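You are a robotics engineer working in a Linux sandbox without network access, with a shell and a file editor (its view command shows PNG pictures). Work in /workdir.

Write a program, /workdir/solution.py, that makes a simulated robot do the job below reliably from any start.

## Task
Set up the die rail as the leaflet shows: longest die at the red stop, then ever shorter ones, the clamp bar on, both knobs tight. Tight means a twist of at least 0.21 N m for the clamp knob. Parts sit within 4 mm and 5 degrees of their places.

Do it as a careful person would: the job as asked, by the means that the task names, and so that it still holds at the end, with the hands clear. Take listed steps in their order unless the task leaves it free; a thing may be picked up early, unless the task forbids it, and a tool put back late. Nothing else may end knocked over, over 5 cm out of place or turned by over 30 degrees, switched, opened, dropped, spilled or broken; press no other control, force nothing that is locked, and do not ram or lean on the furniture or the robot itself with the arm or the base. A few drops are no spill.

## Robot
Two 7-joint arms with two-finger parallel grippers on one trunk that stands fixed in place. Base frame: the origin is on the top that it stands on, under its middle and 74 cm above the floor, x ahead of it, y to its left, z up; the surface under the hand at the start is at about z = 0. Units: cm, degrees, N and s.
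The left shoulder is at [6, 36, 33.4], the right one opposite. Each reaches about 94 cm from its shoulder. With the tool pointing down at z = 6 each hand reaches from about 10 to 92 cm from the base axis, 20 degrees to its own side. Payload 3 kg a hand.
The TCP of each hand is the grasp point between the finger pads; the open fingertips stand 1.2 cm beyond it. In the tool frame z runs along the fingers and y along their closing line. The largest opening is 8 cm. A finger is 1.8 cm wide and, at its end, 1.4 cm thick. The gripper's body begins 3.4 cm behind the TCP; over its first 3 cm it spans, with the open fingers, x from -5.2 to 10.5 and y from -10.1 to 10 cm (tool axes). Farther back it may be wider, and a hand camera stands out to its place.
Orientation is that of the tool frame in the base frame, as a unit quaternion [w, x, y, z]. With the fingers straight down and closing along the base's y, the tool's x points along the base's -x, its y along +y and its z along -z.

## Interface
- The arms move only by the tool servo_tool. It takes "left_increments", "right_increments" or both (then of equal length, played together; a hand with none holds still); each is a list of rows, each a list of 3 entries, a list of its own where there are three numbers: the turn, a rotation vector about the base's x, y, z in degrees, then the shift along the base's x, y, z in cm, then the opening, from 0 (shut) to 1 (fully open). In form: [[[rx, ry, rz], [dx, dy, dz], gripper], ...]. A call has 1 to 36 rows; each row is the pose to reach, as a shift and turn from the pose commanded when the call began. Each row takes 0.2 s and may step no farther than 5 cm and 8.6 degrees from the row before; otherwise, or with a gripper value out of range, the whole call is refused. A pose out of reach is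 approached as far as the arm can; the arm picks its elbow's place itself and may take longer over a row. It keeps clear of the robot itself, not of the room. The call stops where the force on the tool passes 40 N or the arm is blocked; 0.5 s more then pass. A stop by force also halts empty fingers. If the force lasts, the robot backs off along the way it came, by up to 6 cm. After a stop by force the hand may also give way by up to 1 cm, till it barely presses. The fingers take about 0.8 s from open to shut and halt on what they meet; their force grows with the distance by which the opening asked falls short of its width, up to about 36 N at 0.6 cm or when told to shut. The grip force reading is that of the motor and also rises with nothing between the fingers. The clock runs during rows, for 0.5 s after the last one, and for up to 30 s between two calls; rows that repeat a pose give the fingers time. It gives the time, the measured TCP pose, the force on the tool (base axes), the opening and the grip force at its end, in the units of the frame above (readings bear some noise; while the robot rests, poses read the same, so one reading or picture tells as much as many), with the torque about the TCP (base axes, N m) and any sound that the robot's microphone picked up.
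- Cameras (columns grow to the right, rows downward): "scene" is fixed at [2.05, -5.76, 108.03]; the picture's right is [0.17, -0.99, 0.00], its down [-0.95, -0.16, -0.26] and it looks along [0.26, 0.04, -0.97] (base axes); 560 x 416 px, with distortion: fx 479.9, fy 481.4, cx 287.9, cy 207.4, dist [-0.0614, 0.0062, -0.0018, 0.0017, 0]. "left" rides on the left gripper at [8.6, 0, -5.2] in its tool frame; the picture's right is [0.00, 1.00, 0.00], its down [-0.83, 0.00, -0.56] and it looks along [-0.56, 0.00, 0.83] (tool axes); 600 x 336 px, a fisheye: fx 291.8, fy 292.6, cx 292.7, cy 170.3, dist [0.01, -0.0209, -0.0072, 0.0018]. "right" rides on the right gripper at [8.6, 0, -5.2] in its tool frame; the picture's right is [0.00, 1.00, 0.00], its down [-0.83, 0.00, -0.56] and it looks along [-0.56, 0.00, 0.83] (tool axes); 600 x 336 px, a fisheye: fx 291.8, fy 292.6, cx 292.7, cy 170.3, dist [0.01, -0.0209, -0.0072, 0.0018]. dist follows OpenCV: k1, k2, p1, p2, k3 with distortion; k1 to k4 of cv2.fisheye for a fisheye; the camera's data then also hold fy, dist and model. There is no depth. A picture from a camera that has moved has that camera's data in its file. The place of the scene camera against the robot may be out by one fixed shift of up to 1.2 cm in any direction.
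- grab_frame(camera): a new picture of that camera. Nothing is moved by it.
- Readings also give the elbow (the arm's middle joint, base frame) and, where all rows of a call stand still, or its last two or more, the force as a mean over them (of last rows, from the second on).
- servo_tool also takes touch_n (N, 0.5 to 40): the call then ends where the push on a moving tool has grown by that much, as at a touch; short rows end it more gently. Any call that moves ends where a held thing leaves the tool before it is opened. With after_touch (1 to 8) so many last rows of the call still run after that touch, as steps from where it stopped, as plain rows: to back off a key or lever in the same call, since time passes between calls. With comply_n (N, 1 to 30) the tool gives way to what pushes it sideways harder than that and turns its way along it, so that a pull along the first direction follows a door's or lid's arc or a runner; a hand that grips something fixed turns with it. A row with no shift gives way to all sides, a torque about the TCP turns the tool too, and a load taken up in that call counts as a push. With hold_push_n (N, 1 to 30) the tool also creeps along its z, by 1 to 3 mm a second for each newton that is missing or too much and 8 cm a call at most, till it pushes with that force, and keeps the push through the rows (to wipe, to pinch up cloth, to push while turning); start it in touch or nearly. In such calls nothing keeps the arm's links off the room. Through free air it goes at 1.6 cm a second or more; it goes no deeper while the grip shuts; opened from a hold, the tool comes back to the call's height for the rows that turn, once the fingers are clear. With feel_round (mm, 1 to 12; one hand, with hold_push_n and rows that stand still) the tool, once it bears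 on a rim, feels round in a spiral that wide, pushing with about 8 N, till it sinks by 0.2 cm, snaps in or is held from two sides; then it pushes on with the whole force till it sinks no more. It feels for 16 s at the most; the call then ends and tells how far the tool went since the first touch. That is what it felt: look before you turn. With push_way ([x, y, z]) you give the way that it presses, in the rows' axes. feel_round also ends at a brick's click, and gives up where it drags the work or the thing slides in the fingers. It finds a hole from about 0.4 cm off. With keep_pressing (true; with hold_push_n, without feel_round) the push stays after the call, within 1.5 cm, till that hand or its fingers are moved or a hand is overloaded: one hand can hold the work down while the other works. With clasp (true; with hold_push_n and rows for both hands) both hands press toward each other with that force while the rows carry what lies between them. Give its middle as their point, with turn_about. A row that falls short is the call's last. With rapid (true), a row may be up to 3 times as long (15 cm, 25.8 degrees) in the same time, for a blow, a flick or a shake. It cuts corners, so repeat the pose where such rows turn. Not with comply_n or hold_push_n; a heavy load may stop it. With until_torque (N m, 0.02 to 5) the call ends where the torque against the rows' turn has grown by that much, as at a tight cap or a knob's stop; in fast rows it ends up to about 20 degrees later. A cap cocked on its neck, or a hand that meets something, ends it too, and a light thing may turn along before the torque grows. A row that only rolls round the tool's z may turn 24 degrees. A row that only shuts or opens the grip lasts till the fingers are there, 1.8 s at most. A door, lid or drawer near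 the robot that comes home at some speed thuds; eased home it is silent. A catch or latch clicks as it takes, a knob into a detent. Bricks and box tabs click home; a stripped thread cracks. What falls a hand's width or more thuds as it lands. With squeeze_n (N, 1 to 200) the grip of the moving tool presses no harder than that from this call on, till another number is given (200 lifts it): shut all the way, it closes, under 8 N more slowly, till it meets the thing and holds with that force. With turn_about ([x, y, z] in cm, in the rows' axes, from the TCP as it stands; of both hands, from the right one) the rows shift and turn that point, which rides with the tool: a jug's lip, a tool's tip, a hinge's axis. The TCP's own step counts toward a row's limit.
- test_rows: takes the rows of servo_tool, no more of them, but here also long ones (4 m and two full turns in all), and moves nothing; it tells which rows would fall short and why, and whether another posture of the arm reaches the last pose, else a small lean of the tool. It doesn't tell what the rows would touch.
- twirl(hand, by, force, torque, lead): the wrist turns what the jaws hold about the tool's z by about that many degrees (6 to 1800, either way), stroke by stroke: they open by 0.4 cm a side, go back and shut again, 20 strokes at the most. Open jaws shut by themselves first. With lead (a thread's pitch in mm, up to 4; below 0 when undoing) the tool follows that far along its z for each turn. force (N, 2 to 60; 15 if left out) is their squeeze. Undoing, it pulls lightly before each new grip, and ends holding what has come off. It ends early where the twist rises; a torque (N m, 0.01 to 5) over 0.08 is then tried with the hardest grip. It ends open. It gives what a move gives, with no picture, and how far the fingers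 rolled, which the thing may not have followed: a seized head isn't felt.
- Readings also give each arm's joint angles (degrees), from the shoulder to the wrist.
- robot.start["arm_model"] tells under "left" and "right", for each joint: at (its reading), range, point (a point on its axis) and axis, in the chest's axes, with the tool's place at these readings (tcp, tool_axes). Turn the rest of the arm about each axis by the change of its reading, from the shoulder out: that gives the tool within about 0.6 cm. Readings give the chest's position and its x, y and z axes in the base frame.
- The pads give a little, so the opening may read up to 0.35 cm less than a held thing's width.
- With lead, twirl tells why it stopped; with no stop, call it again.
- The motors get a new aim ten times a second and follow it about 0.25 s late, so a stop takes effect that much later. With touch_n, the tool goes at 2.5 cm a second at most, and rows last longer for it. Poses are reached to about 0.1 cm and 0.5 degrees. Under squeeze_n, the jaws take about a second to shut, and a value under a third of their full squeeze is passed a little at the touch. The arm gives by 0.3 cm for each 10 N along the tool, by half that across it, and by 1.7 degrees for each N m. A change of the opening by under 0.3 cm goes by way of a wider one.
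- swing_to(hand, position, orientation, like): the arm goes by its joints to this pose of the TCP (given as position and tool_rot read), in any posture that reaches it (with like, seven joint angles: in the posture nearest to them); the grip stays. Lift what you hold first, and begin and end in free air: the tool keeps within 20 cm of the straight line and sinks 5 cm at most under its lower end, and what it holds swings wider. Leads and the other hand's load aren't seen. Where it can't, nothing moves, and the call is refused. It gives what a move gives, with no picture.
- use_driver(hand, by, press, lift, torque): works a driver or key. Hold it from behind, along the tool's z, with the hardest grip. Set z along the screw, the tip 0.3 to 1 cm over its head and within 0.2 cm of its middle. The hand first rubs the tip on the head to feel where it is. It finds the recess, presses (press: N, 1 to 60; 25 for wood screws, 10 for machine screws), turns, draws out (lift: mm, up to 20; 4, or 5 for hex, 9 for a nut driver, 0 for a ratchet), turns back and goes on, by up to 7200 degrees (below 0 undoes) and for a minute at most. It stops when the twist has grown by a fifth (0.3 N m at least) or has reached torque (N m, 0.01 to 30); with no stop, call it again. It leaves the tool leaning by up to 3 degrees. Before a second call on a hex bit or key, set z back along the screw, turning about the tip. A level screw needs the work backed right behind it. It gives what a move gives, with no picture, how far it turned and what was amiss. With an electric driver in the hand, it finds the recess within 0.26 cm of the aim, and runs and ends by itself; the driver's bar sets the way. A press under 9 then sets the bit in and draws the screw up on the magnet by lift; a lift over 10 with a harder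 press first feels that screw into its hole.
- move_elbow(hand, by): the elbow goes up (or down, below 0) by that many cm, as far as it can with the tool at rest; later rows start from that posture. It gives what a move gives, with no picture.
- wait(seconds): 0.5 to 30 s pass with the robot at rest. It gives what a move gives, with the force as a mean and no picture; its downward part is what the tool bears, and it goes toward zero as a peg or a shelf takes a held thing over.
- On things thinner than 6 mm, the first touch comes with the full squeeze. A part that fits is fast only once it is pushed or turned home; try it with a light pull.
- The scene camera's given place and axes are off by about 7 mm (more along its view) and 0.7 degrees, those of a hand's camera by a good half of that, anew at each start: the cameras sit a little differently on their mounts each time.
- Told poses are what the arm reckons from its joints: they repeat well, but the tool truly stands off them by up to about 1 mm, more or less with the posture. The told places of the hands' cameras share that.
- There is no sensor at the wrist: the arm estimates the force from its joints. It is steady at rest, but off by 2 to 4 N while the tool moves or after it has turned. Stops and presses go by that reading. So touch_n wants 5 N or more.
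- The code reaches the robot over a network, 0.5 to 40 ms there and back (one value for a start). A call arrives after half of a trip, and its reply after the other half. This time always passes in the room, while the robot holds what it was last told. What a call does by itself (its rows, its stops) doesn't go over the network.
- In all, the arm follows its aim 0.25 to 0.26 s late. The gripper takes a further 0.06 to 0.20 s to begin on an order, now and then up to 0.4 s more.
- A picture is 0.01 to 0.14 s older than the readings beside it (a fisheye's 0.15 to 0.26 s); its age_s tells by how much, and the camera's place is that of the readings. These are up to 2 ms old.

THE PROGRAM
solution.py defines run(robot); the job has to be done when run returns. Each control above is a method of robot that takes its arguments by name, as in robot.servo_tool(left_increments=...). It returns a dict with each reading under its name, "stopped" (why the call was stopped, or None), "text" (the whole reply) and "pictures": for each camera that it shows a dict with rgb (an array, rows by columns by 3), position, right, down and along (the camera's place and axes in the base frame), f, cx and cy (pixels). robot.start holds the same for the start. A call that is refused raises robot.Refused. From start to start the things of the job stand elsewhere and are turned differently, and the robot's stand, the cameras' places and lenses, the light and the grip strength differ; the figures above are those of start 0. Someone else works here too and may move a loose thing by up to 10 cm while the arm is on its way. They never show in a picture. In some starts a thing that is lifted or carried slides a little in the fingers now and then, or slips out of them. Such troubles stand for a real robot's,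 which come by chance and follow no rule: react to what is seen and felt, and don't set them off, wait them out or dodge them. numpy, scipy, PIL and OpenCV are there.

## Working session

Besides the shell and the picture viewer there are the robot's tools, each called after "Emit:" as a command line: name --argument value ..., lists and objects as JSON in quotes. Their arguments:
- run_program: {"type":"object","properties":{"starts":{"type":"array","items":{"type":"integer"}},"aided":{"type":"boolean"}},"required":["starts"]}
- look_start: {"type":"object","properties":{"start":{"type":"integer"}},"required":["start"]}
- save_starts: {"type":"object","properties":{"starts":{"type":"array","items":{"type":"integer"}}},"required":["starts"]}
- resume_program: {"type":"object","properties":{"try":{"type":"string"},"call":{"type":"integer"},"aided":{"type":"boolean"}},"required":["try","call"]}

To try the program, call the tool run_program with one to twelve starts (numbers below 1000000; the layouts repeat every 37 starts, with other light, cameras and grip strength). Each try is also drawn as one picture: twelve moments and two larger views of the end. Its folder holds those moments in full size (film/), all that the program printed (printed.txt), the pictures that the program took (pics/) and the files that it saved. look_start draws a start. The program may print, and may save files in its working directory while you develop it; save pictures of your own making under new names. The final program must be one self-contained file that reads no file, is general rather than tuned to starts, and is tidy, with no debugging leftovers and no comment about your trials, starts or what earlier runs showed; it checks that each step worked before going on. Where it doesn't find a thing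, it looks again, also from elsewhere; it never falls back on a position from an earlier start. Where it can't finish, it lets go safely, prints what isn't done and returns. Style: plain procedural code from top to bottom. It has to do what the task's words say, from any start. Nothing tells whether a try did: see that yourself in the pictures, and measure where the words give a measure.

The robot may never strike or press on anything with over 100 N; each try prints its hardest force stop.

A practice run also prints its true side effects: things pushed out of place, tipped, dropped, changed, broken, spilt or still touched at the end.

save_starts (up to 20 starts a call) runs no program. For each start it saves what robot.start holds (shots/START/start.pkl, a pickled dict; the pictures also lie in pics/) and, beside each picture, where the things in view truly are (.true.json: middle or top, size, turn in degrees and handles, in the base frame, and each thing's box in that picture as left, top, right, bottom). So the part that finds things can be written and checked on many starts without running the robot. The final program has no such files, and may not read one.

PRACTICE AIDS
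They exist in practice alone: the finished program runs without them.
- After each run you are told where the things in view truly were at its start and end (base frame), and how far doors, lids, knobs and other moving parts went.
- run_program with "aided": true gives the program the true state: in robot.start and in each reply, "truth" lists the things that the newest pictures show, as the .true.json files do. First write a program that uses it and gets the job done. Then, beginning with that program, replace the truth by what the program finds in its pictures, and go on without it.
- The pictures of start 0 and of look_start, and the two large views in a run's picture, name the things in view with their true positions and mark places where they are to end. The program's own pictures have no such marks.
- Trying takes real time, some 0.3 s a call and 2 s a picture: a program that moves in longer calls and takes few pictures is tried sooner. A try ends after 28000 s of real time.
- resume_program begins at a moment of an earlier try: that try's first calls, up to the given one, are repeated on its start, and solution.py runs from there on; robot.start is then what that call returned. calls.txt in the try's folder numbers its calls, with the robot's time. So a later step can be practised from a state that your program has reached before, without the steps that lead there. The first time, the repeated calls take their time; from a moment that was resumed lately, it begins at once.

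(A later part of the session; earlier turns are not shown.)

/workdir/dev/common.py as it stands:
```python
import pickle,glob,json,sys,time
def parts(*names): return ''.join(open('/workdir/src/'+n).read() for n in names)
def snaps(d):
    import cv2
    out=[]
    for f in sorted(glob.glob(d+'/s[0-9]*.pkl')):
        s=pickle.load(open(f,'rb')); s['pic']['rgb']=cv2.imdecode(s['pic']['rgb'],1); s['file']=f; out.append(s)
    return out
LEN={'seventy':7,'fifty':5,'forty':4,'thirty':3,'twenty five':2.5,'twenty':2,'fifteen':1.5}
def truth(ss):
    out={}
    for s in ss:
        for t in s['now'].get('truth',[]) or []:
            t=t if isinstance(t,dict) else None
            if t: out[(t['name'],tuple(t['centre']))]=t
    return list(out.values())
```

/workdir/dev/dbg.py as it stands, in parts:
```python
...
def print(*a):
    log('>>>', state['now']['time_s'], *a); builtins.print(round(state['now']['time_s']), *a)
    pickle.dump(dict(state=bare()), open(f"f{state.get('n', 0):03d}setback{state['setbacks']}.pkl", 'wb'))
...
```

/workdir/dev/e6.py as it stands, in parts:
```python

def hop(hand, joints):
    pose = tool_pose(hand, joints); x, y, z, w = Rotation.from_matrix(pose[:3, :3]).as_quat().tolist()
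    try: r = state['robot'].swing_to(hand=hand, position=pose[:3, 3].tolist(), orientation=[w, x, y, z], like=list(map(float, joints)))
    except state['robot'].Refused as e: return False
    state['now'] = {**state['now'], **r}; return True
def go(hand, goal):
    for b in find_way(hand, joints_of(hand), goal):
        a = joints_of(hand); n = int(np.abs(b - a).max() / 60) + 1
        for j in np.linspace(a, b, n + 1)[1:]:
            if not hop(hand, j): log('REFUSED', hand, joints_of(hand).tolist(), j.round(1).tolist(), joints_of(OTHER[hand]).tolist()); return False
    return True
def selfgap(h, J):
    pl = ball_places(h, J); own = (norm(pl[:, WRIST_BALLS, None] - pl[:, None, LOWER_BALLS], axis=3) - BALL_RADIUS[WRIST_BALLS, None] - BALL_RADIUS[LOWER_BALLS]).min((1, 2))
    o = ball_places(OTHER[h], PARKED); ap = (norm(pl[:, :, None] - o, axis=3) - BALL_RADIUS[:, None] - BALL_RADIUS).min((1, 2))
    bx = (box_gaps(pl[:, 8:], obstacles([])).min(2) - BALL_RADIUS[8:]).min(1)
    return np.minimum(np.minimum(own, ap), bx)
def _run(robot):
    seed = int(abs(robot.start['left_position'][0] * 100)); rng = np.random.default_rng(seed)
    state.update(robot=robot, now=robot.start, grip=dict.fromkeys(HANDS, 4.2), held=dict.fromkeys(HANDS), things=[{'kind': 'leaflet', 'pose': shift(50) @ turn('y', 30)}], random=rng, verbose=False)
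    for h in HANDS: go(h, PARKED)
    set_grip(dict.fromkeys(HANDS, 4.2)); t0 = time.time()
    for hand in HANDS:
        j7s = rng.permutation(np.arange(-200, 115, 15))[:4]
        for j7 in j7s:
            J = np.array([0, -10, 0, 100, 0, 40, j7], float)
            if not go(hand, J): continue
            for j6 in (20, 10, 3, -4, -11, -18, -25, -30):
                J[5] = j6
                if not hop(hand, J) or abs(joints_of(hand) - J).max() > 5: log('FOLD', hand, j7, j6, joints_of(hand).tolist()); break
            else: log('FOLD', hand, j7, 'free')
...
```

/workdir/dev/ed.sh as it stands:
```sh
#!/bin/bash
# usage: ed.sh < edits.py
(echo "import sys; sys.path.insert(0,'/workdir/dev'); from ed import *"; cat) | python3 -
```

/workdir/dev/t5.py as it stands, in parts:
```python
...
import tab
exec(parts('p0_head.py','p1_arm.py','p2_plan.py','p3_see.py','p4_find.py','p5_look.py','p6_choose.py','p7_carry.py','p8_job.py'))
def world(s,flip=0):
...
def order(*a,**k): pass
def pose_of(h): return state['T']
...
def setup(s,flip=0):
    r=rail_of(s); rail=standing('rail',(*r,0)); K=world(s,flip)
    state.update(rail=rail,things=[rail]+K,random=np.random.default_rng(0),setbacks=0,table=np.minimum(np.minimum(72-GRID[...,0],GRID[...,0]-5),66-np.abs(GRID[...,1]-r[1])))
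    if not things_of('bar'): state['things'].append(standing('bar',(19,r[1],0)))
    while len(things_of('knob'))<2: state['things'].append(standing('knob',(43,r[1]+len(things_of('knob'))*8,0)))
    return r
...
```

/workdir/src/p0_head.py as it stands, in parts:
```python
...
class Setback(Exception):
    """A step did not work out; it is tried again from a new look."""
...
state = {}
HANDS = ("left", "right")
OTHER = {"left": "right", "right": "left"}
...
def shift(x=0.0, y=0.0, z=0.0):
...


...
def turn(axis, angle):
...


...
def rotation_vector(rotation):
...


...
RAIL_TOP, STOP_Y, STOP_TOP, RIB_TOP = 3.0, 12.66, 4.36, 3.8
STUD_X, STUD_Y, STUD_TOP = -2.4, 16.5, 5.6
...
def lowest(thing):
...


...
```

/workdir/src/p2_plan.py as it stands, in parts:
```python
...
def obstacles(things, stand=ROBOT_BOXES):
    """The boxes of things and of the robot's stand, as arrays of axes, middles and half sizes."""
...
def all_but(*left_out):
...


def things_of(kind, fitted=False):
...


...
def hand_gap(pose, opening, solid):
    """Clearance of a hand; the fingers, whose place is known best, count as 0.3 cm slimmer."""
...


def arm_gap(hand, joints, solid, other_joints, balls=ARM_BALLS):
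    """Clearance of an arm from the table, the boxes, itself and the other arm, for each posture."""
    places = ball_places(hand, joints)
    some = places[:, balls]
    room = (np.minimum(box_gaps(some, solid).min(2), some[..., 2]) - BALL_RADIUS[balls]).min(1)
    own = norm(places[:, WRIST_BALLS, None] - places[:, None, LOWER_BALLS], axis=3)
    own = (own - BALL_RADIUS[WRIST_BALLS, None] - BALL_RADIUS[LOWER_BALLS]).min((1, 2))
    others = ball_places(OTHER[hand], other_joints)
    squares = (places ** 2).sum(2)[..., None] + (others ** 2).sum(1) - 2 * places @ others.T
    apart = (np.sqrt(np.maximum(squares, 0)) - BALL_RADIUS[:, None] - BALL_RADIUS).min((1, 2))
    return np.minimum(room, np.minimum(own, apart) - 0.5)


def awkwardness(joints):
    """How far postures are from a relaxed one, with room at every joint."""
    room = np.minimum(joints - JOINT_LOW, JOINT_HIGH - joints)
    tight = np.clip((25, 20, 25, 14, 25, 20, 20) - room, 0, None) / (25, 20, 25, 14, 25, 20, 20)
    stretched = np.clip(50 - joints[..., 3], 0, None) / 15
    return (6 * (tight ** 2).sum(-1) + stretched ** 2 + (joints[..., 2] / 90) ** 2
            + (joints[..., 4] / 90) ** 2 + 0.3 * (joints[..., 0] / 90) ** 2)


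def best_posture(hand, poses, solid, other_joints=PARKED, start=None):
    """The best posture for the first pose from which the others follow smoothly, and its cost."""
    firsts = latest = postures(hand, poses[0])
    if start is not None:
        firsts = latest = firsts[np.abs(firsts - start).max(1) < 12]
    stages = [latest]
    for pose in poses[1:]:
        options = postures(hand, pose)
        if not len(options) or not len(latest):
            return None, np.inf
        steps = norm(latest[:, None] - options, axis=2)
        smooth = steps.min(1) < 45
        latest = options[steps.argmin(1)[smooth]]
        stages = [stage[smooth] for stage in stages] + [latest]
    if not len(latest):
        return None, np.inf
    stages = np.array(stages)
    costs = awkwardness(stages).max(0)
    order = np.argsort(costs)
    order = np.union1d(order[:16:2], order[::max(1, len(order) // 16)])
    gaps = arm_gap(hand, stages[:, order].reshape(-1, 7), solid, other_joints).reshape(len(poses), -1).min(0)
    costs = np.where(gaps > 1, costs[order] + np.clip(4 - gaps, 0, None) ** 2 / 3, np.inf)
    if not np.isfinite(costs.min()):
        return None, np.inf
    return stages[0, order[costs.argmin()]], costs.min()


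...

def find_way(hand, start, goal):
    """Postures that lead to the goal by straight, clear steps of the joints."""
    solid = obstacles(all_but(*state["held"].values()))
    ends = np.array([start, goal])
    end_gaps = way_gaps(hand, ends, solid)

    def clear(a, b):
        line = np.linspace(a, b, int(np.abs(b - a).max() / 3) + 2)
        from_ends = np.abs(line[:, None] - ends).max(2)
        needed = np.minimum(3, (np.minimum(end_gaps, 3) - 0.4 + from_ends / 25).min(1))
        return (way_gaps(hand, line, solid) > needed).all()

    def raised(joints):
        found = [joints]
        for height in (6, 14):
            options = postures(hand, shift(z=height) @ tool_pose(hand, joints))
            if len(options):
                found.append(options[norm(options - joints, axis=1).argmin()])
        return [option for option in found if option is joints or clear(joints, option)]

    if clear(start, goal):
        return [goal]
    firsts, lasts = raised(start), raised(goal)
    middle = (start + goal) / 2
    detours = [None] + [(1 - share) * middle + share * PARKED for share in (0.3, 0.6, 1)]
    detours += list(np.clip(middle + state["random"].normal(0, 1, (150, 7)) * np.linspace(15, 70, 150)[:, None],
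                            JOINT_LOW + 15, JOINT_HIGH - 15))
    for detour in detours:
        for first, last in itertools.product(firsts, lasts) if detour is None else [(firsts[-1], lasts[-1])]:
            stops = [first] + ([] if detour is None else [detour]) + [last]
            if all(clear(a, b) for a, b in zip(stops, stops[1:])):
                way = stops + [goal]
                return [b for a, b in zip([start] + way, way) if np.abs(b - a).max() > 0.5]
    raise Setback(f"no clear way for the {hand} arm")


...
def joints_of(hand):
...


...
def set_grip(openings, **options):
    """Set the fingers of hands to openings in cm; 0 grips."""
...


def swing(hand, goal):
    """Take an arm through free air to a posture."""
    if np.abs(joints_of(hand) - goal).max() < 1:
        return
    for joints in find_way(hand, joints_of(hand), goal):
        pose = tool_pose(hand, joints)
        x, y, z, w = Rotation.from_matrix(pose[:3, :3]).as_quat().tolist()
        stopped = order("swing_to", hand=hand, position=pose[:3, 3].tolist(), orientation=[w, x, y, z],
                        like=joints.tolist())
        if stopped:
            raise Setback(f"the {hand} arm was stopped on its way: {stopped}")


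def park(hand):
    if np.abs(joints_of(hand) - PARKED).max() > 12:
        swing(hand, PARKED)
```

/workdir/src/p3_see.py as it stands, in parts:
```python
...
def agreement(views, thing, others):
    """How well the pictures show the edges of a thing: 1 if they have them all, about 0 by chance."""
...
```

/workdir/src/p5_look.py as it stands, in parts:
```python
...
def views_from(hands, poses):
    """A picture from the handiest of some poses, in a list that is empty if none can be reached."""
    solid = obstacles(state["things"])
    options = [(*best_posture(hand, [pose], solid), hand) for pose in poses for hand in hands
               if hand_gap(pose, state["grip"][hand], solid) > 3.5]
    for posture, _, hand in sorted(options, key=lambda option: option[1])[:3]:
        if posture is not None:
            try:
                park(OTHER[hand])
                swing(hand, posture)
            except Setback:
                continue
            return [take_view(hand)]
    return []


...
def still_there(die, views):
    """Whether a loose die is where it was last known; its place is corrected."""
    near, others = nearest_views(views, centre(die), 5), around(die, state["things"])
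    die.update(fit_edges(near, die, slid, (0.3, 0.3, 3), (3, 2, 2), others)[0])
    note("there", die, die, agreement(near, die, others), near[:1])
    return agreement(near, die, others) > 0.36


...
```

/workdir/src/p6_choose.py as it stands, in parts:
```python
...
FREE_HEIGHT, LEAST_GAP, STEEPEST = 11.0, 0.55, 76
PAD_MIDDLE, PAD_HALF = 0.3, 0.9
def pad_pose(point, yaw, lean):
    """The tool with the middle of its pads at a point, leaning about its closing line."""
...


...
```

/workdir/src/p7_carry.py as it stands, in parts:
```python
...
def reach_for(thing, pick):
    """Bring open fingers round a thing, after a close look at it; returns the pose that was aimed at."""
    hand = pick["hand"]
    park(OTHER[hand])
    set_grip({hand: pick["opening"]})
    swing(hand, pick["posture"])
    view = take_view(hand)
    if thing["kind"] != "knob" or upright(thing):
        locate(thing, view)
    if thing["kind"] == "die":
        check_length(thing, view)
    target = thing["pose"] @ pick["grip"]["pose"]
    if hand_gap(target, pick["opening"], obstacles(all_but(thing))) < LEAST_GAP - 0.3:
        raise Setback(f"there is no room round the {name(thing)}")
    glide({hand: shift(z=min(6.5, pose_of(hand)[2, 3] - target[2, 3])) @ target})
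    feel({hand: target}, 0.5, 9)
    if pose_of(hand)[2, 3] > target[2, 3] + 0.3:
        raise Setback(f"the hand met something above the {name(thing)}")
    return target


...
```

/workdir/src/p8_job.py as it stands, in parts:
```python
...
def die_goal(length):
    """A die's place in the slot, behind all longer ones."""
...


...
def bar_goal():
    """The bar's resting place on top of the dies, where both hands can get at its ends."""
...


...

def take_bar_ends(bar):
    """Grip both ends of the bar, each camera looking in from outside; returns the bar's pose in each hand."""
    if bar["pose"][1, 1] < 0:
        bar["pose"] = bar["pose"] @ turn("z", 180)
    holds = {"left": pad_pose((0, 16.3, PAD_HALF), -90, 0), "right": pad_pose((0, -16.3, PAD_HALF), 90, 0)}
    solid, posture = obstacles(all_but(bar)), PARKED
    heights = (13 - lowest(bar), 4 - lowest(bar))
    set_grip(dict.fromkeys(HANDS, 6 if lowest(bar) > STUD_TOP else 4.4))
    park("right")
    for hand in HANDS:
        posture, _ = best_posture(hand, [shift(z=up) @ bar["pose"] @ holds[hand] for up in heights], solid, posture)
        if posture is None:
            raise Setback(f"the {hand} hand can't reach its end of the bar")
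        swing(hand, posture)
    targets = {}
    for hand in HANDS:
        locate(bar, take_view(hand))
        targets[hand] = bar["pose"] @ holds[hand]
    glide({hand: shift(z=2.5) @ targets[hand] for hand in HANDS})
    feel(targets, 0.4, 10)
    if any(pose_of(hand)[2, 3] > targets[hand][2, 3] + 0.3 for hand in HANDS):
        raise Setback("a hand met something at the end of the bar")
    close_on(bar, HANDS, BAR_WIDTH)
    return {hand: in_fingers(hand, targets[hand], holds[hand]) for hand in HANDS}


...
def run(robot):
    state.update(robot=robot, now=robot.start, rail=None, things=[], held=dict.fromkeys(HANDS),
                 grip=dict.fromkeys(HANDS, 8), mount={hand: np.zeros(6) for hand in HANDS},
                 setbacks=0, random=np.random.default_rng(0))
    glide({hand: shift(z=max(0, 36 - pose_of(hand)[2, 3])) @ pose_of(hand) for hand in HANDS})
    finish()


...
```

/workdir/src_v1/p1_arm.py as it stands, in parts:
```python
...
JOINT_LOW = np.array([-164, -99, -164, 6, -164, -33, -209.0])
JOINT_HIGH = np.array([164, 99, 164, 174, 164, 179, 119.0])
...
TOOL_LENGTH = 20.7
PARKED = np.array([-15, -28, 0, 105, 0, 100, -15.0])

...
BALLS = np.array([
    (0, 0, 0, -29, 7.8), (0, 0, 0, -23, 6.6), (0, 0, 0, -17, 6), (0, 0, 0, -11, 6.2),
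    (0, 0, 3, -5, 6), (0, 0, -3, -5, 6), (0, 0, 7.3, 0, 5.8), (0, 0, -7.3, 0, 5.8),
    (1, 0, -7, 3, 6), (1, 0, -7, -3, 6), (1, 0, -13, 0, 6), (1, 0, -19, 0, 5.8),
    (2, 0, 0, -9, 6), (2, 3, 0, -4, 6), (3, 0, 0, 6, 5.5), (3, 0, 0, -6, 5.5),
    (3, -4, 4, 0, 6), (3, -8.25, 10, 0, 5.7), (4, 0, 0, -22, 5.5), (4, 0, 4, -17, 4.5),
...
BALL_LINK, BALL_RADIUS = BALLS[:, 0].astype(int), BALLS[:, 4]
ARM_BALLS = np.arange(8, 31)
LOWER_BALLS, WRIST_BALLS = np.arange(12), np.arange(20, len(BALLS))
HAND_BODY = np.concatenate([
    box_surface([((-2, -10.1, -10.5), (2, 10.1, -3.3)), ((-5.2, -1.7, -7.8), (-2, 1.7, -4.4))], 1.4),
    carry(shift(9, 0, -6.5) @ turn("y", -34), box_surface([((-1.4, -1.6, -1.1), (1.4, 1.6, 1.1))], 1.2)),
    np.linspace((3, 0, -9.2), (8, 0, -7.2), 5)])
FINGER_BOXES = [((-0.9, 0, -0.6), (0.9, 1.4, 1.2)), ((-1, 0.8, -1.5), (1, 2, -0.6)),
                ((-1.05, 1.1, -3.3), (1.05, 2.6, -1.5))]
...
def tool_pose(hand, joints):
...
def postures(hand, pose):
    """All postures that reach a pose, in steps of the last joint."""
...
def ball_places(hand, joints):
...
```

```bash
cd /workdir; cp -r src src_v2; cd dev; ./ed.sh <<'E'
sub('p1_arm.py','''LOWER_BALLS, WRIST_BALLS = np.arange(12), np.arange(20, len(BALLS))
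''','''LOWER_BALLS, WRIST_BALLS = np.arange(12), np.arange(20, len(BALLS))
# How near the middles of two balls may come. The robot keeps well off the arms' pillars (balls 0 to 7);
# only the camera (ball 37) may come closer.
BALLS_APART = BALL_RADIUS[:, None] + BALL_RADIUS + 0.5
BALLS_APART[:, :8] += np.where(np.arange(len(BALLS)) == 37, 1, 3.4)[:, None]
''')
cut('p2_plan.py','    own = norm(places[:, WRIST_BALLS, None]','def awkwardness','''    own = norm(places[:, WRIST_BALLS, None] - places[:, None, LOWER_BALLS], axis=3)
    own = (own - BALLS_APART[np.ix_(WRIST_BALLS, LOWER_BALLS)]).min((1, 2))
    others = ball_places(OTHER[hand], other_joints)
    squares = (places ** 2).sum(2)[..., None] + (others ** 2).sum(1) - 2 * places @ others.T
    apart = (np.sqrt(np.maximum(squares, 0)) - BALLS_APART).min((1, 2))
    return np.minimum(room, np.minimum(own, apart))


''')
sub('p2_plan.py','''    return (6 * (tight ** 2).sum(-1) + stretched ** 2 + (joints[..., 2] / 90) ** 2
''','''    folded = np.clip(20 - joints[..., 5], 0, None) / 10
    return (6 * (tight ** 2).sum(-1) + stretched ** 2 + folded ** 2 + (joints[..., 2] / 90) ** 2
''')
cut('p2_plan.py','def best_posture','    stages = [latest]','''def shun(hand, posture):
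    """Note a posture that did not work out: its pose is avoided, and given up the second time."""
    state["shunned"][hand].append(tool_pose(hand, posture))


def best_posture(hand, poses, solid, other_joints=PARKED):
    """The best posture for the first pose from which the others follow smoothly, and its cost."""
    failures = sum(norm((old - poses[0])[:3, 3]) < 3 and norm(rotation_vector(old @ inv(poses[0]))) < 15
                   for old in state["shunned"][hand])
    if failures > 1:
        return None, np.inf
    latest = postures(hand, poses[0])
''')
sub('p2_plan.py','''    return stages[0, order[costs.argmin()]], costs.min()
''','''    return stages[0, order[costs.argmin()]], costs.min() + 4 * failures
''')
sub('p2_plan.py','''def find_way(hand, start, goal):
    """Postures that lead to the goal by straight, clear steps of the joints."""
''','''def find_way(hand, start, goal, shortest):
    """Postures that lead to the goal by straight, clear steps of the joints: the shortest way or another."""
''')
cut('p2_plan.py','    if clear(start, goal):','    for detour in detours:','''    if shortest and clear(start, goal):
        return [goal]
    firsts, lasts = raised(start), raised(goal)
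    middle = (start + goal) / 2
    detours = [None] + [(1 - share) * middle + share * PARKED for share in (0.3, 0.6, 1)] if shortest else []
    detours += list(np.clip(middle + state["random"].normal(0, 1, (150, 7)) * np.linspace(15, 70, 150)[:, None],
                            JOINT_LOW + 15, JOINT_HIGH - 15))
''')
sub('p2_plan.py','''    raise Setback(f"no clear way for the {hand} arm")
''','''    return []
''')
cut('p2_plan.py','def swing(hand, goal):','def park','''def hop(hand, joints):
    """Swing an arm to a posture nearby; returns whether the robot found its way."""
    pose = tool_pose(hand, joints)
    x, y, z, w = Rotation.from_matrix(pose[:3, :3]).as_quat().tolist()
    try:
        stopped = order("swing_to", hand=hand, position=pose[:3, 3].tolist(), orientation=[w, x, y, z],
                        like=joints.tolist())
    except Setback:
        return False
    if stopped:
        raise Setback(f"the {hand} arm was stopped on its way: {stopped}")
    return True


def swing(hand, goal):
    """Take an arm through free air to a posture, in hops so short that they keep to the way planned."""
    if np.abs(joints_of(hand) - goal).max() < 1:
        return
    for attempt in range(4):
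        way = [joints_of(hand)] + find_way(hand, joints_of(hand), goal, attempt == 0)
        hops = [joints for a, b in zip(way, way[1:])
                for joints in np.linspace(a, b, int(np.abs((b - a) / LONGEST_HOP).max()) + 2)[1:]]
        if hops and all(hop(hand, joints) for joints in hops):
            return
    shun(hand, goal)
    raise Setback(f"the {hand} arm finds no way")


''')
sub('p1_arm.py','''PARKED = np.array''','''LONGEST_HOP = np.array([55, 55, 55, 55, 55, 55, 90])
PARKED = np.array''')
sub('p7_carry.py','''    if pose_of(hand)[2, 3] > target[2, 3] + 0.3:
        raise''','''    if norm((pose_of(hand) - target)[:3, 3]) > 0.35:
        shun(hand, pick["posture"])
        raise''')
sub('p8_job.py','''                 setbacks=0, random''','''                 shunned={hand: [] for hand in HANDS}, setbacks=0, random''')
sub('p5_look.py','''    return agreement(near, die, others) > 0.36''','''    return agreement(near, die, others) > 0.25''')
cut('p8_job.py','def take_bar_ends','    targets = {}','''def end_hold(hand, bar, other_joints):
    """How a hand best holds its end of the bar, both where that lies and on the studs: pose and posture."""
    side = 1 if hand == "left" else -1
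    solid, seat = obstacles(all_but(bar)), state["rail"]["pose"] @ shift(STUD_X, 0, RIB_TOP)
    best = (np.inf, None, None)
    for yaw, lean in itertools.product((-90 * side, 90 * side), range(-45, 46, 15)):
        height = PAD_HALF * (np.cos(np.radians(lean)) + np.sin(np.radians(abs(lean)))) - 0.006 * abs(lean)
        hold = pad_pose((0, 16.3 * side, height), yaw, lean)
        poses = [shift(z=13 - lowest(bar)) @ bar["pose"] @ hold, bar["pose"] @ hold, seat @ hold]
        posture, cost = best_posture(hand, poses, solid, other_joints)
        cost += (lean / 15) ** 2 + 3 * (yaw * side > 0) + 100 * max(0, 0.6 - hand_gap(poses[1], 4.4, solid))
        if cost < best[0] and hand_gap(poses[2], 4, solid) > LEAST_GAP:
            best = (cost, hold, posture)
    if best[1] is None:
        raise Setback(f"the {hand} hand can't reach its end of the bar")
    return best[1:]


def take_bar_ends(bar):
    """Grip both ends of the bar; returns its pose in each hand."""
    if bar["pose"][1, 1] < 0:
        bar["pose"] = bar["pose"] @ turn("z", 180)
    set_grip(dict.fromkeys(HANDS, 6 if lowest(bar) > STUD_TOP else 4.4))
    park("right")
    holds = {}
    for hand in HANDS:
        holds[hand], posture = end_hold(hand, bar, joints_of(OTHER[hand]))
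        swing(hand, posture)
''')
E
sed -i "s/setbacks=0,table=/setbacks=0,shunned={h:[] for h in HANDS},table=/" t5.py
cat > t18.py <<'E'
from t5 import *
np.set_printoptions(precision=1,suppress=True,linewidth=200)
for s in (0,5,8,35,19,26,29,13):
    r=setup(s)
    for d in things_of('die'): d.update(pose=die_goal(d['length'])['places'][0],fitted=True)
    b=things_of('bar')[0]; b['pose']=bar_goal()['places'][0]
    o=PARKED
    for h in HANDS:
        try:
            hold,o=end_hold(h,b,o); print(s,r,h,hold[:3,3],'z',hold[:3,2],'cam',hold[:3,0],o,awkwardness(o).round(1))
        except Setback as e: print(s,r,e)
E
export OMP_NUM_THREADS=1 OPENBLAS_NUM_THREADS=1; python3 t18.py
```

```text
0 (34, -1) left [ 0.  16.2  1.3] z [-0.   0.3 -1. ] cam [-0.   1.   0.3] [ 27.9  -7.6  12.5 158.6 -15.4  39.6 -37. ] 0.1
0 (34, -1) right [  0.  -16.2   1.3] z [-0.  -0.3 -1. ] cam [-0.  -1.   0.3] [  9.4 -10.8  29.7 161.2 -10.4  38.  -43. ] 0.2
5 (34, -21) left [-0.  16.3  1.2] z [ 0. -0. -1.] cam [-0.  1. -0.] [ 39.7   9.9  15.3 138.7  -4.9  31.9 -31. ] 0.1
5 (34, -21) right [ -0.  -16.4   1.3] z [ 0.   0.3 -1. ] cam [-0.  -1.  -0.3] [ -52.3  -32.4   53.7  171.4   59.4   49.  -142. ] 4.9
8 (29, 4) left [ 0.  16.2  1.3] z [-0.   0.3 -1. ] cam [-0.   1.   0.3] [ 43.2 -19.5  -5.3 170.8 -21.3  40.1 -34. ] 3.7
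8 (29, 4) right [  0.  -16.2   1.3] z [-0.  -0.3 -1. ] cam [-0.  -1.   0.3] [ 24.1 -10.7  26.6 160.9  -7.5  40.4 -34. ] 0.1
35 (34, 20) left [-0.  16.4  1.3] z [ 0.  -0.3 -1. ] cam [-0.   1.  -0.3] [ -59.3  -41.2   64.2  170.7   67.6   57.7 -145. ] 4.7
35 (34, 20) right [ -0.  -16.3   1.2] z [ 0.  0. -1.] cam [-0. -1. -0.] [ 34.4   9.   19.9 140.2  -5.9  31.4 -31. ] 0.1
19 (34, -19) left [-0.  16.3  1.2] z [ 0. -0. -1.] cam [-0.  1. -0.] [ 28.    8.2  25.3 141.8  -6.8  31.  -31. ] 0.1
19 (34, -19) right [ -0.  -16.4   1.3] z [ 0.   0.5 -0.9] cam [-0.  -0.9 -0.5] [ -58.7  -27.4   52.   169.    63.9   59.4 -151. ] 3.5
26 (34, -21) left [-0.  16.3  1.2] z [ 0. -0. -1.] cam [-0.  1. -0.] [ 39.7   9.9  15.3 138.7  -4.9  31.9 -31. ] 0.1
26 (34, -21) right [ -0.  -16.4   1.3] z [ 0.   0.3 -1. ] cam [-0.  -1.  -0.3] [ -52.3  -32.4   53.7  171.4   59.4   49.  -142. ] 4.9
29 (34, -19) left [-0.  16.3  1.2] z [ 0. -0. -1.] cam [-0.  1. -0.] [ 28.    8.2  25.3 141.8  -6.8  31.  -31. ] 0.1
29 (34, -19) right [ -0.  -16.4   1.3] z [ 0.   0.5 -0.9] cam [-0.  -0.9 -0.5] [ -58.7  -27.4   52.   169.    63.9   59.4 -151. ] 3.5
13 (34, 10) left [ 0.  16.2  1.3] z [-0.   0.3 -1. ] cam [-0.   1.   0.3] [ 24.4 -17.5  -1.4 169.7 -24.4  36.3 -46. ] 3.0
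13 (34, 10) right [ -0.  -16.3   1.2] z [ 0.  0. -1.] cam [-0. -1. -0.] [  7.   -2.7  40.4 154.8   3.8  27.3 -46. ] 0.2
```

```bash
cd /workdir/dev; ./ed.sh <<'E'
sub('p8_job.py','cost += (lean / 15) ** 2 + 3 *','cost += abs(lean) / 6 + 3 *')
E
export OMP_NUM_THREADS=1 OPENBLAS_NUM_THREADS=1; python3 t18.py
(python3 t5.py "range(0,37,2)" 0 > /tmp/a.txt &  python3 t5.py "range(1,37,2)" 0 > /tmp/b.txt; wait); cat /tmp/a.txt /tmp/b.txt | cut -c1-170
```

```text
0 (34, -1) left [ 0.  16.2  1.3] z [-0.   0.3 -1. ] cam [-0.   1.   0.3] [ 27.9  -7.6  12.5 158.6 -15.4  39.6 -37. ] 0.1
0 (34, -1) right [ -0.  -16.3   1.2] z [ 0.  0. -1.] cam [-0. -1. -0.] [-29.1 -33.5  75.  163.4  54.9  40.7 -94. ] 1.4
5 (34, -21) left [-0.  16.3  1.2] z [ 0. -0. -1.] cam [-0.  1. -0.] [ 39.7   9.9  15.3 138.7  -4.9  31.9 -31. ] 0.1
5 (34, -21) right [ -0.  -16.5   1.2] z [ 0.   0.7 -0.7] cam [-0.  -0.7 -0.7] [ -28.8   -9.6    5.2  165.    50.2   58.9 -154. ] 1.1
8 (29, 4) left [ 0.  16.2  1.3] z [-0.   0.3 -1. ] cam [-0.   1.   0.3] [ 43.2 -19.5  -5.3 170.8 -21.3  40.1 -34. ] 3.7
8 (29, 4) right [  0.  -16.2   1.3] z [-0.  -0.3 -1. ] cam [-0.  -1.   0.3] [ 24.1 -10.7  26.6 160.9  -7.5  40.4 -34. ] 0.1
35 (34, 20) left [-0.  16.4  1.3] z [ 0.  -0.5 -0.9] cam [-0.   0.9 -0.5] [ -67.1  -30.7   58.6  168.1   65.6   63.8 -154. ] 3.1
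35 (34, 20) right [ -0.  -16.3   1.2] z [ 0.  0. -1.] cam [-0. -1. -0.] [ 34.4   9.   19.9 140.2  -5.9  31.4 -31. ] 0.1
19 (34, -19) left [-0.  16.3  1.2] z [ 0. -0. -1.] cam [-0.  1. -0.] [ 28.    8.2  25.3 141.8  -6.8  31.  -31. ] 0.1
19 (34, -19) right [ -0.  -16.4   1.3] z [ 0.   0.5 -0.9] cam [-0.  -0.9 -0.5] [ -58.7  -27.4   52.   169.    63.9   59.4 -151. ] 3.5
26 (34, -21) left [-0.  16.3  1.2] z [ 0. -0. -1.] cam [-0.  1. -0.] [ 39.7   9.9  15.3 138.7  -4.9  31.9 -31. ] 0.1
26 (34, -21) right [ -0.  -16.5   1.2] z [ 0.   0.7 -0.7] cam [-0.  -0.7 -0.7] [ -28.8   -9.6    5.2  165.    50.2   58.9 -154. ] 1.1
29 (34, -19) left [-0.  16.3  1.2] z [ 0. -0. -1.] cam [-0.  1. -0.] [ 28.    8.2  25.3 141.8  -6.8  31.  -31. ] 0.1
29 (34, -19) right [ -0.  -16.4   1.3] z [ 0.   0.5 -0.9] cam [-0.  -0.9 -0.5] [ -58.7  -27.4   52.   169.    63.9   59.4 -151. ] 3.5
13 (34, 10) left [-0.  16.3  1.2] z [ 0. -0. -1.] cam [-0.  1. -0.] [ -35.6  -42.5   71.7  169.6   62.    46.7 -112. ] 4.0
13 (34, 10) right [ -0.  -16.3   1.2] z [ 0.  0. -1.] cam [-0. -1. -0.] [  7.   -2.7  40.4 154.8   3.8  27.3 -46. ] 0.2
0 (34, -1) 40s
     FAIL no way to take hold of the 50 mm die [ 19. -34.   3.]
     25 mm die@[26.0, -22.0]: l w1.6 at[-0.8, 0.0, 4.0] lean10 c1.3 -> [45.0, -24.0] lean10 c0.1
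     25 mm die@[48.0, -24.0]: l w1.6 at[-0.8, 0.0, 4.0] lean20 c1.4 -> [48.0, -24.0] lean70 c6.0
     20 mm die@[21.0, 45.0]: l w1.6 at[-0.7, 0.0, 4.1] lean50 c2.7 -> [45.0, 54.0] lean40 c0.0
     slide [15. -2.  0.] ('left', array([ 3. , -0.4,  0. ]))
2 (34, -1) 19s
     50 mm die@[43.0, -26.0]: l w5.0 at[0.0, 0.8, 4.0] lean22 c3.2 -> [13.0, 1.0] lean22 c1.5
     50 mm die@[15.0, 0.0]: l w5.0 at[0.0, 0.8, 4.6] lean32 c2.7 -> [15.0, 6.0] lean70 c0.3
     slide [23. -5.  0.] ('left', array([-3.1, -4.9,  0. ]))
4 (34, 0) 14s
     70 mm die@[18.0, 24.0]: r w7.0 at[-0.0, -0.6, 4.2] lean20 c2.1 -> [51.0, 33.0] lean20 c0.1
     15 mm die@[21.0, -30.0]: l w1.5 at[-0.0, -0.6, 4.2] lean30 c1.4 -> [51.0, -30.0] lean30 c0.1
6 (34, 4) 10s
     20 mm die@[53.0, 45.0]: l w1.6 at[-0.7, 0.0, 4.1] lean50 c2.9 -> [48.0, 54.0] lean40 c0.0
     15 mm die@[22.0, -29.0]: l w1.5 at[-0.0, -0.2, 4.2] lean30 c0.5 -> [51.0, -36.0] lean30 c0.1
8 (29, 4) 12s
     slide [12.  2.  0.] ('right', array([4.3, 5.6, 0. ]))
10 (34, 1) 22s
     FAIL no way to take hold of the 30 mm die [ 16. -45.   3.]
12 (34, 0) 9s
     70 mm die@[23.0, 32.0]: r w7.0 at[-0.0, -0.1, 4.2] lean30 c1.1 -> [51.0, 39.0] lean30 c0.3
14 (34, 9) 13s
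     30 mm die@[25.0, -34.0]: l w3.0 at[0.0, 0.2, 4.2] lean30 c0.2 -> [51.0, -33.0] lean30 c0.1
     20 mm die@[35.0, 64.0]: l w1.6 at[-0.8, 0.0, 4.0] lean30 c5.0 -> [48.0, 63.0] lean60 c0.0
16 (34, 2) 12s
     slide [15. -4.  0.] ('left', array([ 2.9, -0.7,  0. ]))
18 (34, -1) 21s
     15 mm die@[25.0, -29.0]: l w1.5 at[0.0, 0.1, 4.2] lean20 c0.5 -> [51.0, -27.0] lean20 c0.1
     slide [25.  8.  0.] ('right', array([-3.,  0.,  0.]))
20 (34, -2) 22s
     70 mm die@[22.0, 28.0]: r w7.0 at[0.0, 0.2, 4.2] lean30 c0.3 -> [51.0, 33.0] lean30 c0.1
     15 mm die@[22.0, -25.0]: l w1.6 at[-0.2, 0.0, 4.2] lean30 c1.1 -> [51.0, -36.0] lean30 c0.1
     30 mm die@[22.0, -36.0]: r w3.0 at[0.0, 0.2, 2.0] lean48 c4.3 -> [50.0, -49.0] lean48 c2.3
     30 mm die@[48.0, -48.0]: r w3.0 at[0.0, 0.8, 4.6] lean32 c5.7 -> [48.0, -48.0] lean70 c0.0
22 (29, -3) 21s
     30 mm die@[22.0, -27.0]: l w3.0 at[0.0, 0.8, 4.4] lean2 c3.6 -> [26.0, -35.0] lean2 c2.9
     30 mm die@[27.0, -33.0]: r w3.0 at[0.0, 0.8, 4.6] lean32 c4.4 -> [51.0, -45.0] lean70 c0.0
     20 mm die@[43.0, 52.0]: l w2.0 at[0.0, 0.8, 4.6] lean32 c7.0 -> [51.0, 54.0] lean70 c0.0
     slide [17. -4.  0.] ('left', array([-3.5, -4.7,  0. ]))
24 (34, -4) 9s
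     30 mm die@[22.0, -46.0]: r w1.6 at[-0.7, 0.0, 4.2] lean30 c7.4 -> goal lean30 c20.0
26 (34, -21) 18s
     50 mm die@[17.0, -47.0]: r w1.6 at[-1.7, 0.0, 4.1] lean40 c6.0 -> [48.0, -51.0] lean40 c0.0
     20 mm die@[25.0, 24.0]: r w1.6 at[0.4, 0.0, 4.2] lean20 c2.2 -> goal lean20 c6.3
     15 mm die@[43.0, -63.0]: r w1.6 at[0.1, 0.0, 4.2] lean10 c0.1 -> [33.0, 9.0] lean10 c0.1
     knob@[40.0, -23.0]: r w3.1 at[0.0, -0.0, 2.0] lean0 c3.1 -> goal lean0 c33.7
28 (34, 0) 13s
     15 mm die@[24.0, -34.0]: l w1.5 at[-0.0, -0.2, 4.2] lean30 c0.5 -> [51.0, -36.0] lean30 c0.1
30 (34, 11) 16s
     15 mm die@[22.0, -29.0]: l w1.5 at[-0.0, -0.6, 4.2] lean20 c1.5 -> [51.0, -27.0] lean20 c0.1
32 (34, 1) 29s
     40 mm die@[20.0, 24.0]: l w4.0 at[0.0, 0.8, 4.0] lean32 c5.7 -> [54.0, 39.0] lean70 c2.3
     30 mm die@[40.0, -52.0]: r w3.0 at[0.0, 0.8, 3.9] lean12 c3.2 -> [52.0, -53.0] lean12 c0.9
     30 mm die@[54.0, -54.0]: r w3.0 at[0.0, 0.8, 4.6] lean32 c2.3 -> [54.0, -54.0] lean70 c0.0
     FAIL no way to take hold of the 20 mm die [19. 30.  1.]
34 (34, -1) 29s
     70 mm die@[20.0, 24.0]: r w7.0 at[0.0, 0.1, 4.2] lean20 c0.6 -> [51.0, 30.0] lean20 c0.1
     20 mm die@[30.0, 51.0]: l w1.6 at[-0.8, 0.0, 4.0] lean30 c4.0 -> [45.0, 54.0] lean60 c0.0
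     15 mm die@[26.0, -30.0]: l w1.5 at[-0.0, -0.1, 4.2] lean20 c0.5 -> [24.0, 0.0] lean20 c0.2
     slide [14. -7.  0.] ('left', array([ 2.3, -5.4,  0. ]))
     knob@[43.0, -6.0]: l w3.1 at[0.1, 0.0, 2.0] lean15 c0.3 -> [18.0, -9.0] lean15 c0.4
36 (34, -6) 30s
     FAIL no way to take hold of the 50 mm die [ 17. -40.   3.]
     15 mm die@[52.0, -34.0]: r w1.5 at[-0.0, -0.1, 4.2] lean10 c0.0 -> [51.0, -42.0] lean10 c0.0
1 (34, 0) 26s
     40 mm die@[27.0, 26.0]: r w1.6 at[-0.1, 0.0, 4.2] lean20 c2.5 -> [51.0, 36.0] lean20 c0.1
     70 mm die@[18.0, 27.0]: r w1.6 at[-2.7, 0.0, 4.7] lean40 c4.6 -> [45.0, 12.0] lean40 c0.2
     20 mm die@[21.0, 38.0]: l w2.0 at[-0.0, -0.7, 4.1] lean50 c1.6 -> [51.0, 39.0] lean50 c0.0
3 (34, 2) 15s
     30 mm die@[22.0, -31.0]: l w3.0 at[0.0, 0.6, 4.2] lean20 c2.6 -> [15.0, -12.0] lean20 c0.2
     slide [26. -4.  0.] ('left', array([-5., -5.,  0.]))
5 (34, -21) 18s
     15 mm die@[19.0, -53.0]: r w1.6 at[-0.1, 0.0, 4.2] lean30 c1.9 -> [33.0, 9.0] lean30 c0.1
     slide [ 24. -18.   0.] ('left', array([-3.7,  4.5,  0. ]))
     knob@[42.0, -25.0]: r w3.1 at[0.0, -0.0, 2.0] lean0 c2.8 -> goal lean0 c33.7
7 (34, 2) 10s
     70 mm die@[26.0, 36.0]: r w7.0 at[0.0, 0.6, 4.2] lean20 c0.6 -> [30.0, -27.0] lean20 c1.5
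     15 mm die@[30.0, -39.0]: r w1.6 at[0.5, 0.0, 4.2] lean10 c33.1 -> goal lean10 c2.7
9 (34, 5) 12s
     70 mm die@[25.0, 34.0]: r w7.0 at[0.0, 0.1, 4.2] lean30 c0.2 -> [51.0, 33.0] lean30 c0.2
     slide [24.  9.  0.] ('right', array([-3. ,  0.4,  0. ]))
11 (34, 0) 15s
     30 mm die@[18.0, -50.0]: r w3.0 at[-0.0, -0.2, 4.1] lean50 c0.2 -> [45.0, -57.0] lean50 c0.0
     20 mm die@[23.0, 39.0]: l w1.6 at[0.8, 0.0, 4.1] lean50 c0.5 -> [48.0, 51.0] lean50 c0.0
13 (34, 10) 14s
     70 mm die@[33.0, 44.0]: l w7.0 at[0.0, 0.3, 2.4] lean27 c2.4 -> [40.0, 62.0] lean27 c2.1
     70 mm die@[42.0, 63.0]: l w7.0 at[0.0, 0.8, 4.6] lean32 c2.3 -> [42.0, 63.0] lean70 c0.0
     30 mm die@[22.0, -24.0]: l w3.0 at[-0.0, -0.1, 4.2] lean10 c0.6 -> [45.0, -18.0] lean10 c0.1
15 (34, -4) 24s
     FAIL no way to take hold of the 50 mm die [ 24. -33.   1.]
     20 mm die@[29.0, 47.0]: l w1.6 at[-0.7, 0.0, 4.1] lean50 c2.5 -> [48.0, 51.0] lean40 c0.0
     15 mm die@[26.0, -38.0]: l w1.6 at[0.1, 0.0, 4.2] lean20 c1.4 -> [42.0, 0.0] lean20 c0.1
     slide [15. -7.  0.] ('left', array([ 2.9, -0.8,  0. ]))
17 (34, 4) 7s
     70 mm die@[40.0, 35.0]: l w7.0 at[0.0, 0.8, 4.6] lean32 c11.6 -> [51.0, 42.0] lean70 c0.0
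     40 mm die@[46.0, 18.0]: l w4.0 at[-0.0, -0.1, 4.2] lean10 c0.0 -> [51.0, 42.0] lean10 c0.0
19 (34, -19) 18s
     25 mm die@[49.0, -38.0]: r w2.5 at[0.0, 0.1, 4.2] lean10 c0.0 -> [51.0, -54.0] lean10 c0.0
     15 mm die@[20.0, -44.0]: r w1.6 at[0.8, 0.0, 4.1] lean50 c1.0 -> [48.0, 6.0] lean50 c0.1
21 (34, 1) 9s
23 (34, 0) 50s
     40 mm die@[51.0, 30.0]: l w4.0 at[0.0, 0.8, 4.6] lean32 c2.5 -> [54.0, 39.0] lean70 c0.0
     FAIL no way to take hold of the 20 mm die [19. 38.  3.]
     slide [26.  1.  0.] ('right', array([-5.1,  4.9,  0. ]))
25 (34, -5) 12s
     20 mm die@[24.0, 31.0]: r w2.0 at[-0.0, -0.2, 4.2] lean30 c0.3 -> [51.0, 33.0] lean30 c0.3
27 (34, -1) 13s
     20 mm die@[23.0, 36.0]: l w2.0 at[-0.0, -0.7, 4.1] lean50 c1.4 -> [51.0, 42.0] lean50 c0.0
29 (34, -19) 12s
     50 mm die@[22.0, -50.0]: r w1.6 at[1.6, 0.0, 4.2] lean30 c2.7 -> goal lean30 c24.4
     15 mm die@[22.0, -62.0]: r w1.6 at[0.1, -0.0, 4.2] lean20 c0.1 -> [27.0, 12.0] lean20 c0.1
     knob@[44.0, -39.0]: r w3.1 at[-0.0, 0.0, 2.0] lean0 c2.0 -> goal lean0 c34.0
31 (34, 0) 23s
     70 mm die@[22.0, 31.0]: r w7.0 at[0.0, 0.2, 4.1] lean40 c0.8 -> [51.0, 39.0] lean40 c0.3
     20 mm die@[19.0, 43.0]: l w2.0 at[-0.0, -0.7, 4.1] lean50 c2.2 -> [45.0, 57.0] lean50 c0.0
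     slide [12.  2.  0.] ('right', array([5.7, 4.2, 0. ]))
33 (34, 0) 34s
     70 mm die@[25.0, 38.0]: r w7.0 at[0.0, 0.2, 4.2] lean30 c0.4 -> [51.0, 36.0] lean30 c0.1
     FAIL no way to take hold of the 50 mm die [ 17. -23.   1.]
     25 mm die@[26.0, -24.0]: l w2.5 at[0.0, 0.8, 3.8] lean2 c2.1 -> [44.0, 11.0] lean2 c0.4
     25 mm die@[45.0, 9.0]: l w2.5 at[0.0, 0.8, 4.6] lean32 c2.5 -> [48.0, 21.0] lean70 c0.1
     slide [13.  2.  0.] ('right', array([ 4.9, -1. ,  0. ]))
35 (34, 20) 23s
     slide [25. 23.  0.] ('right', array([-3.4, -4.7,  0. ]))
```

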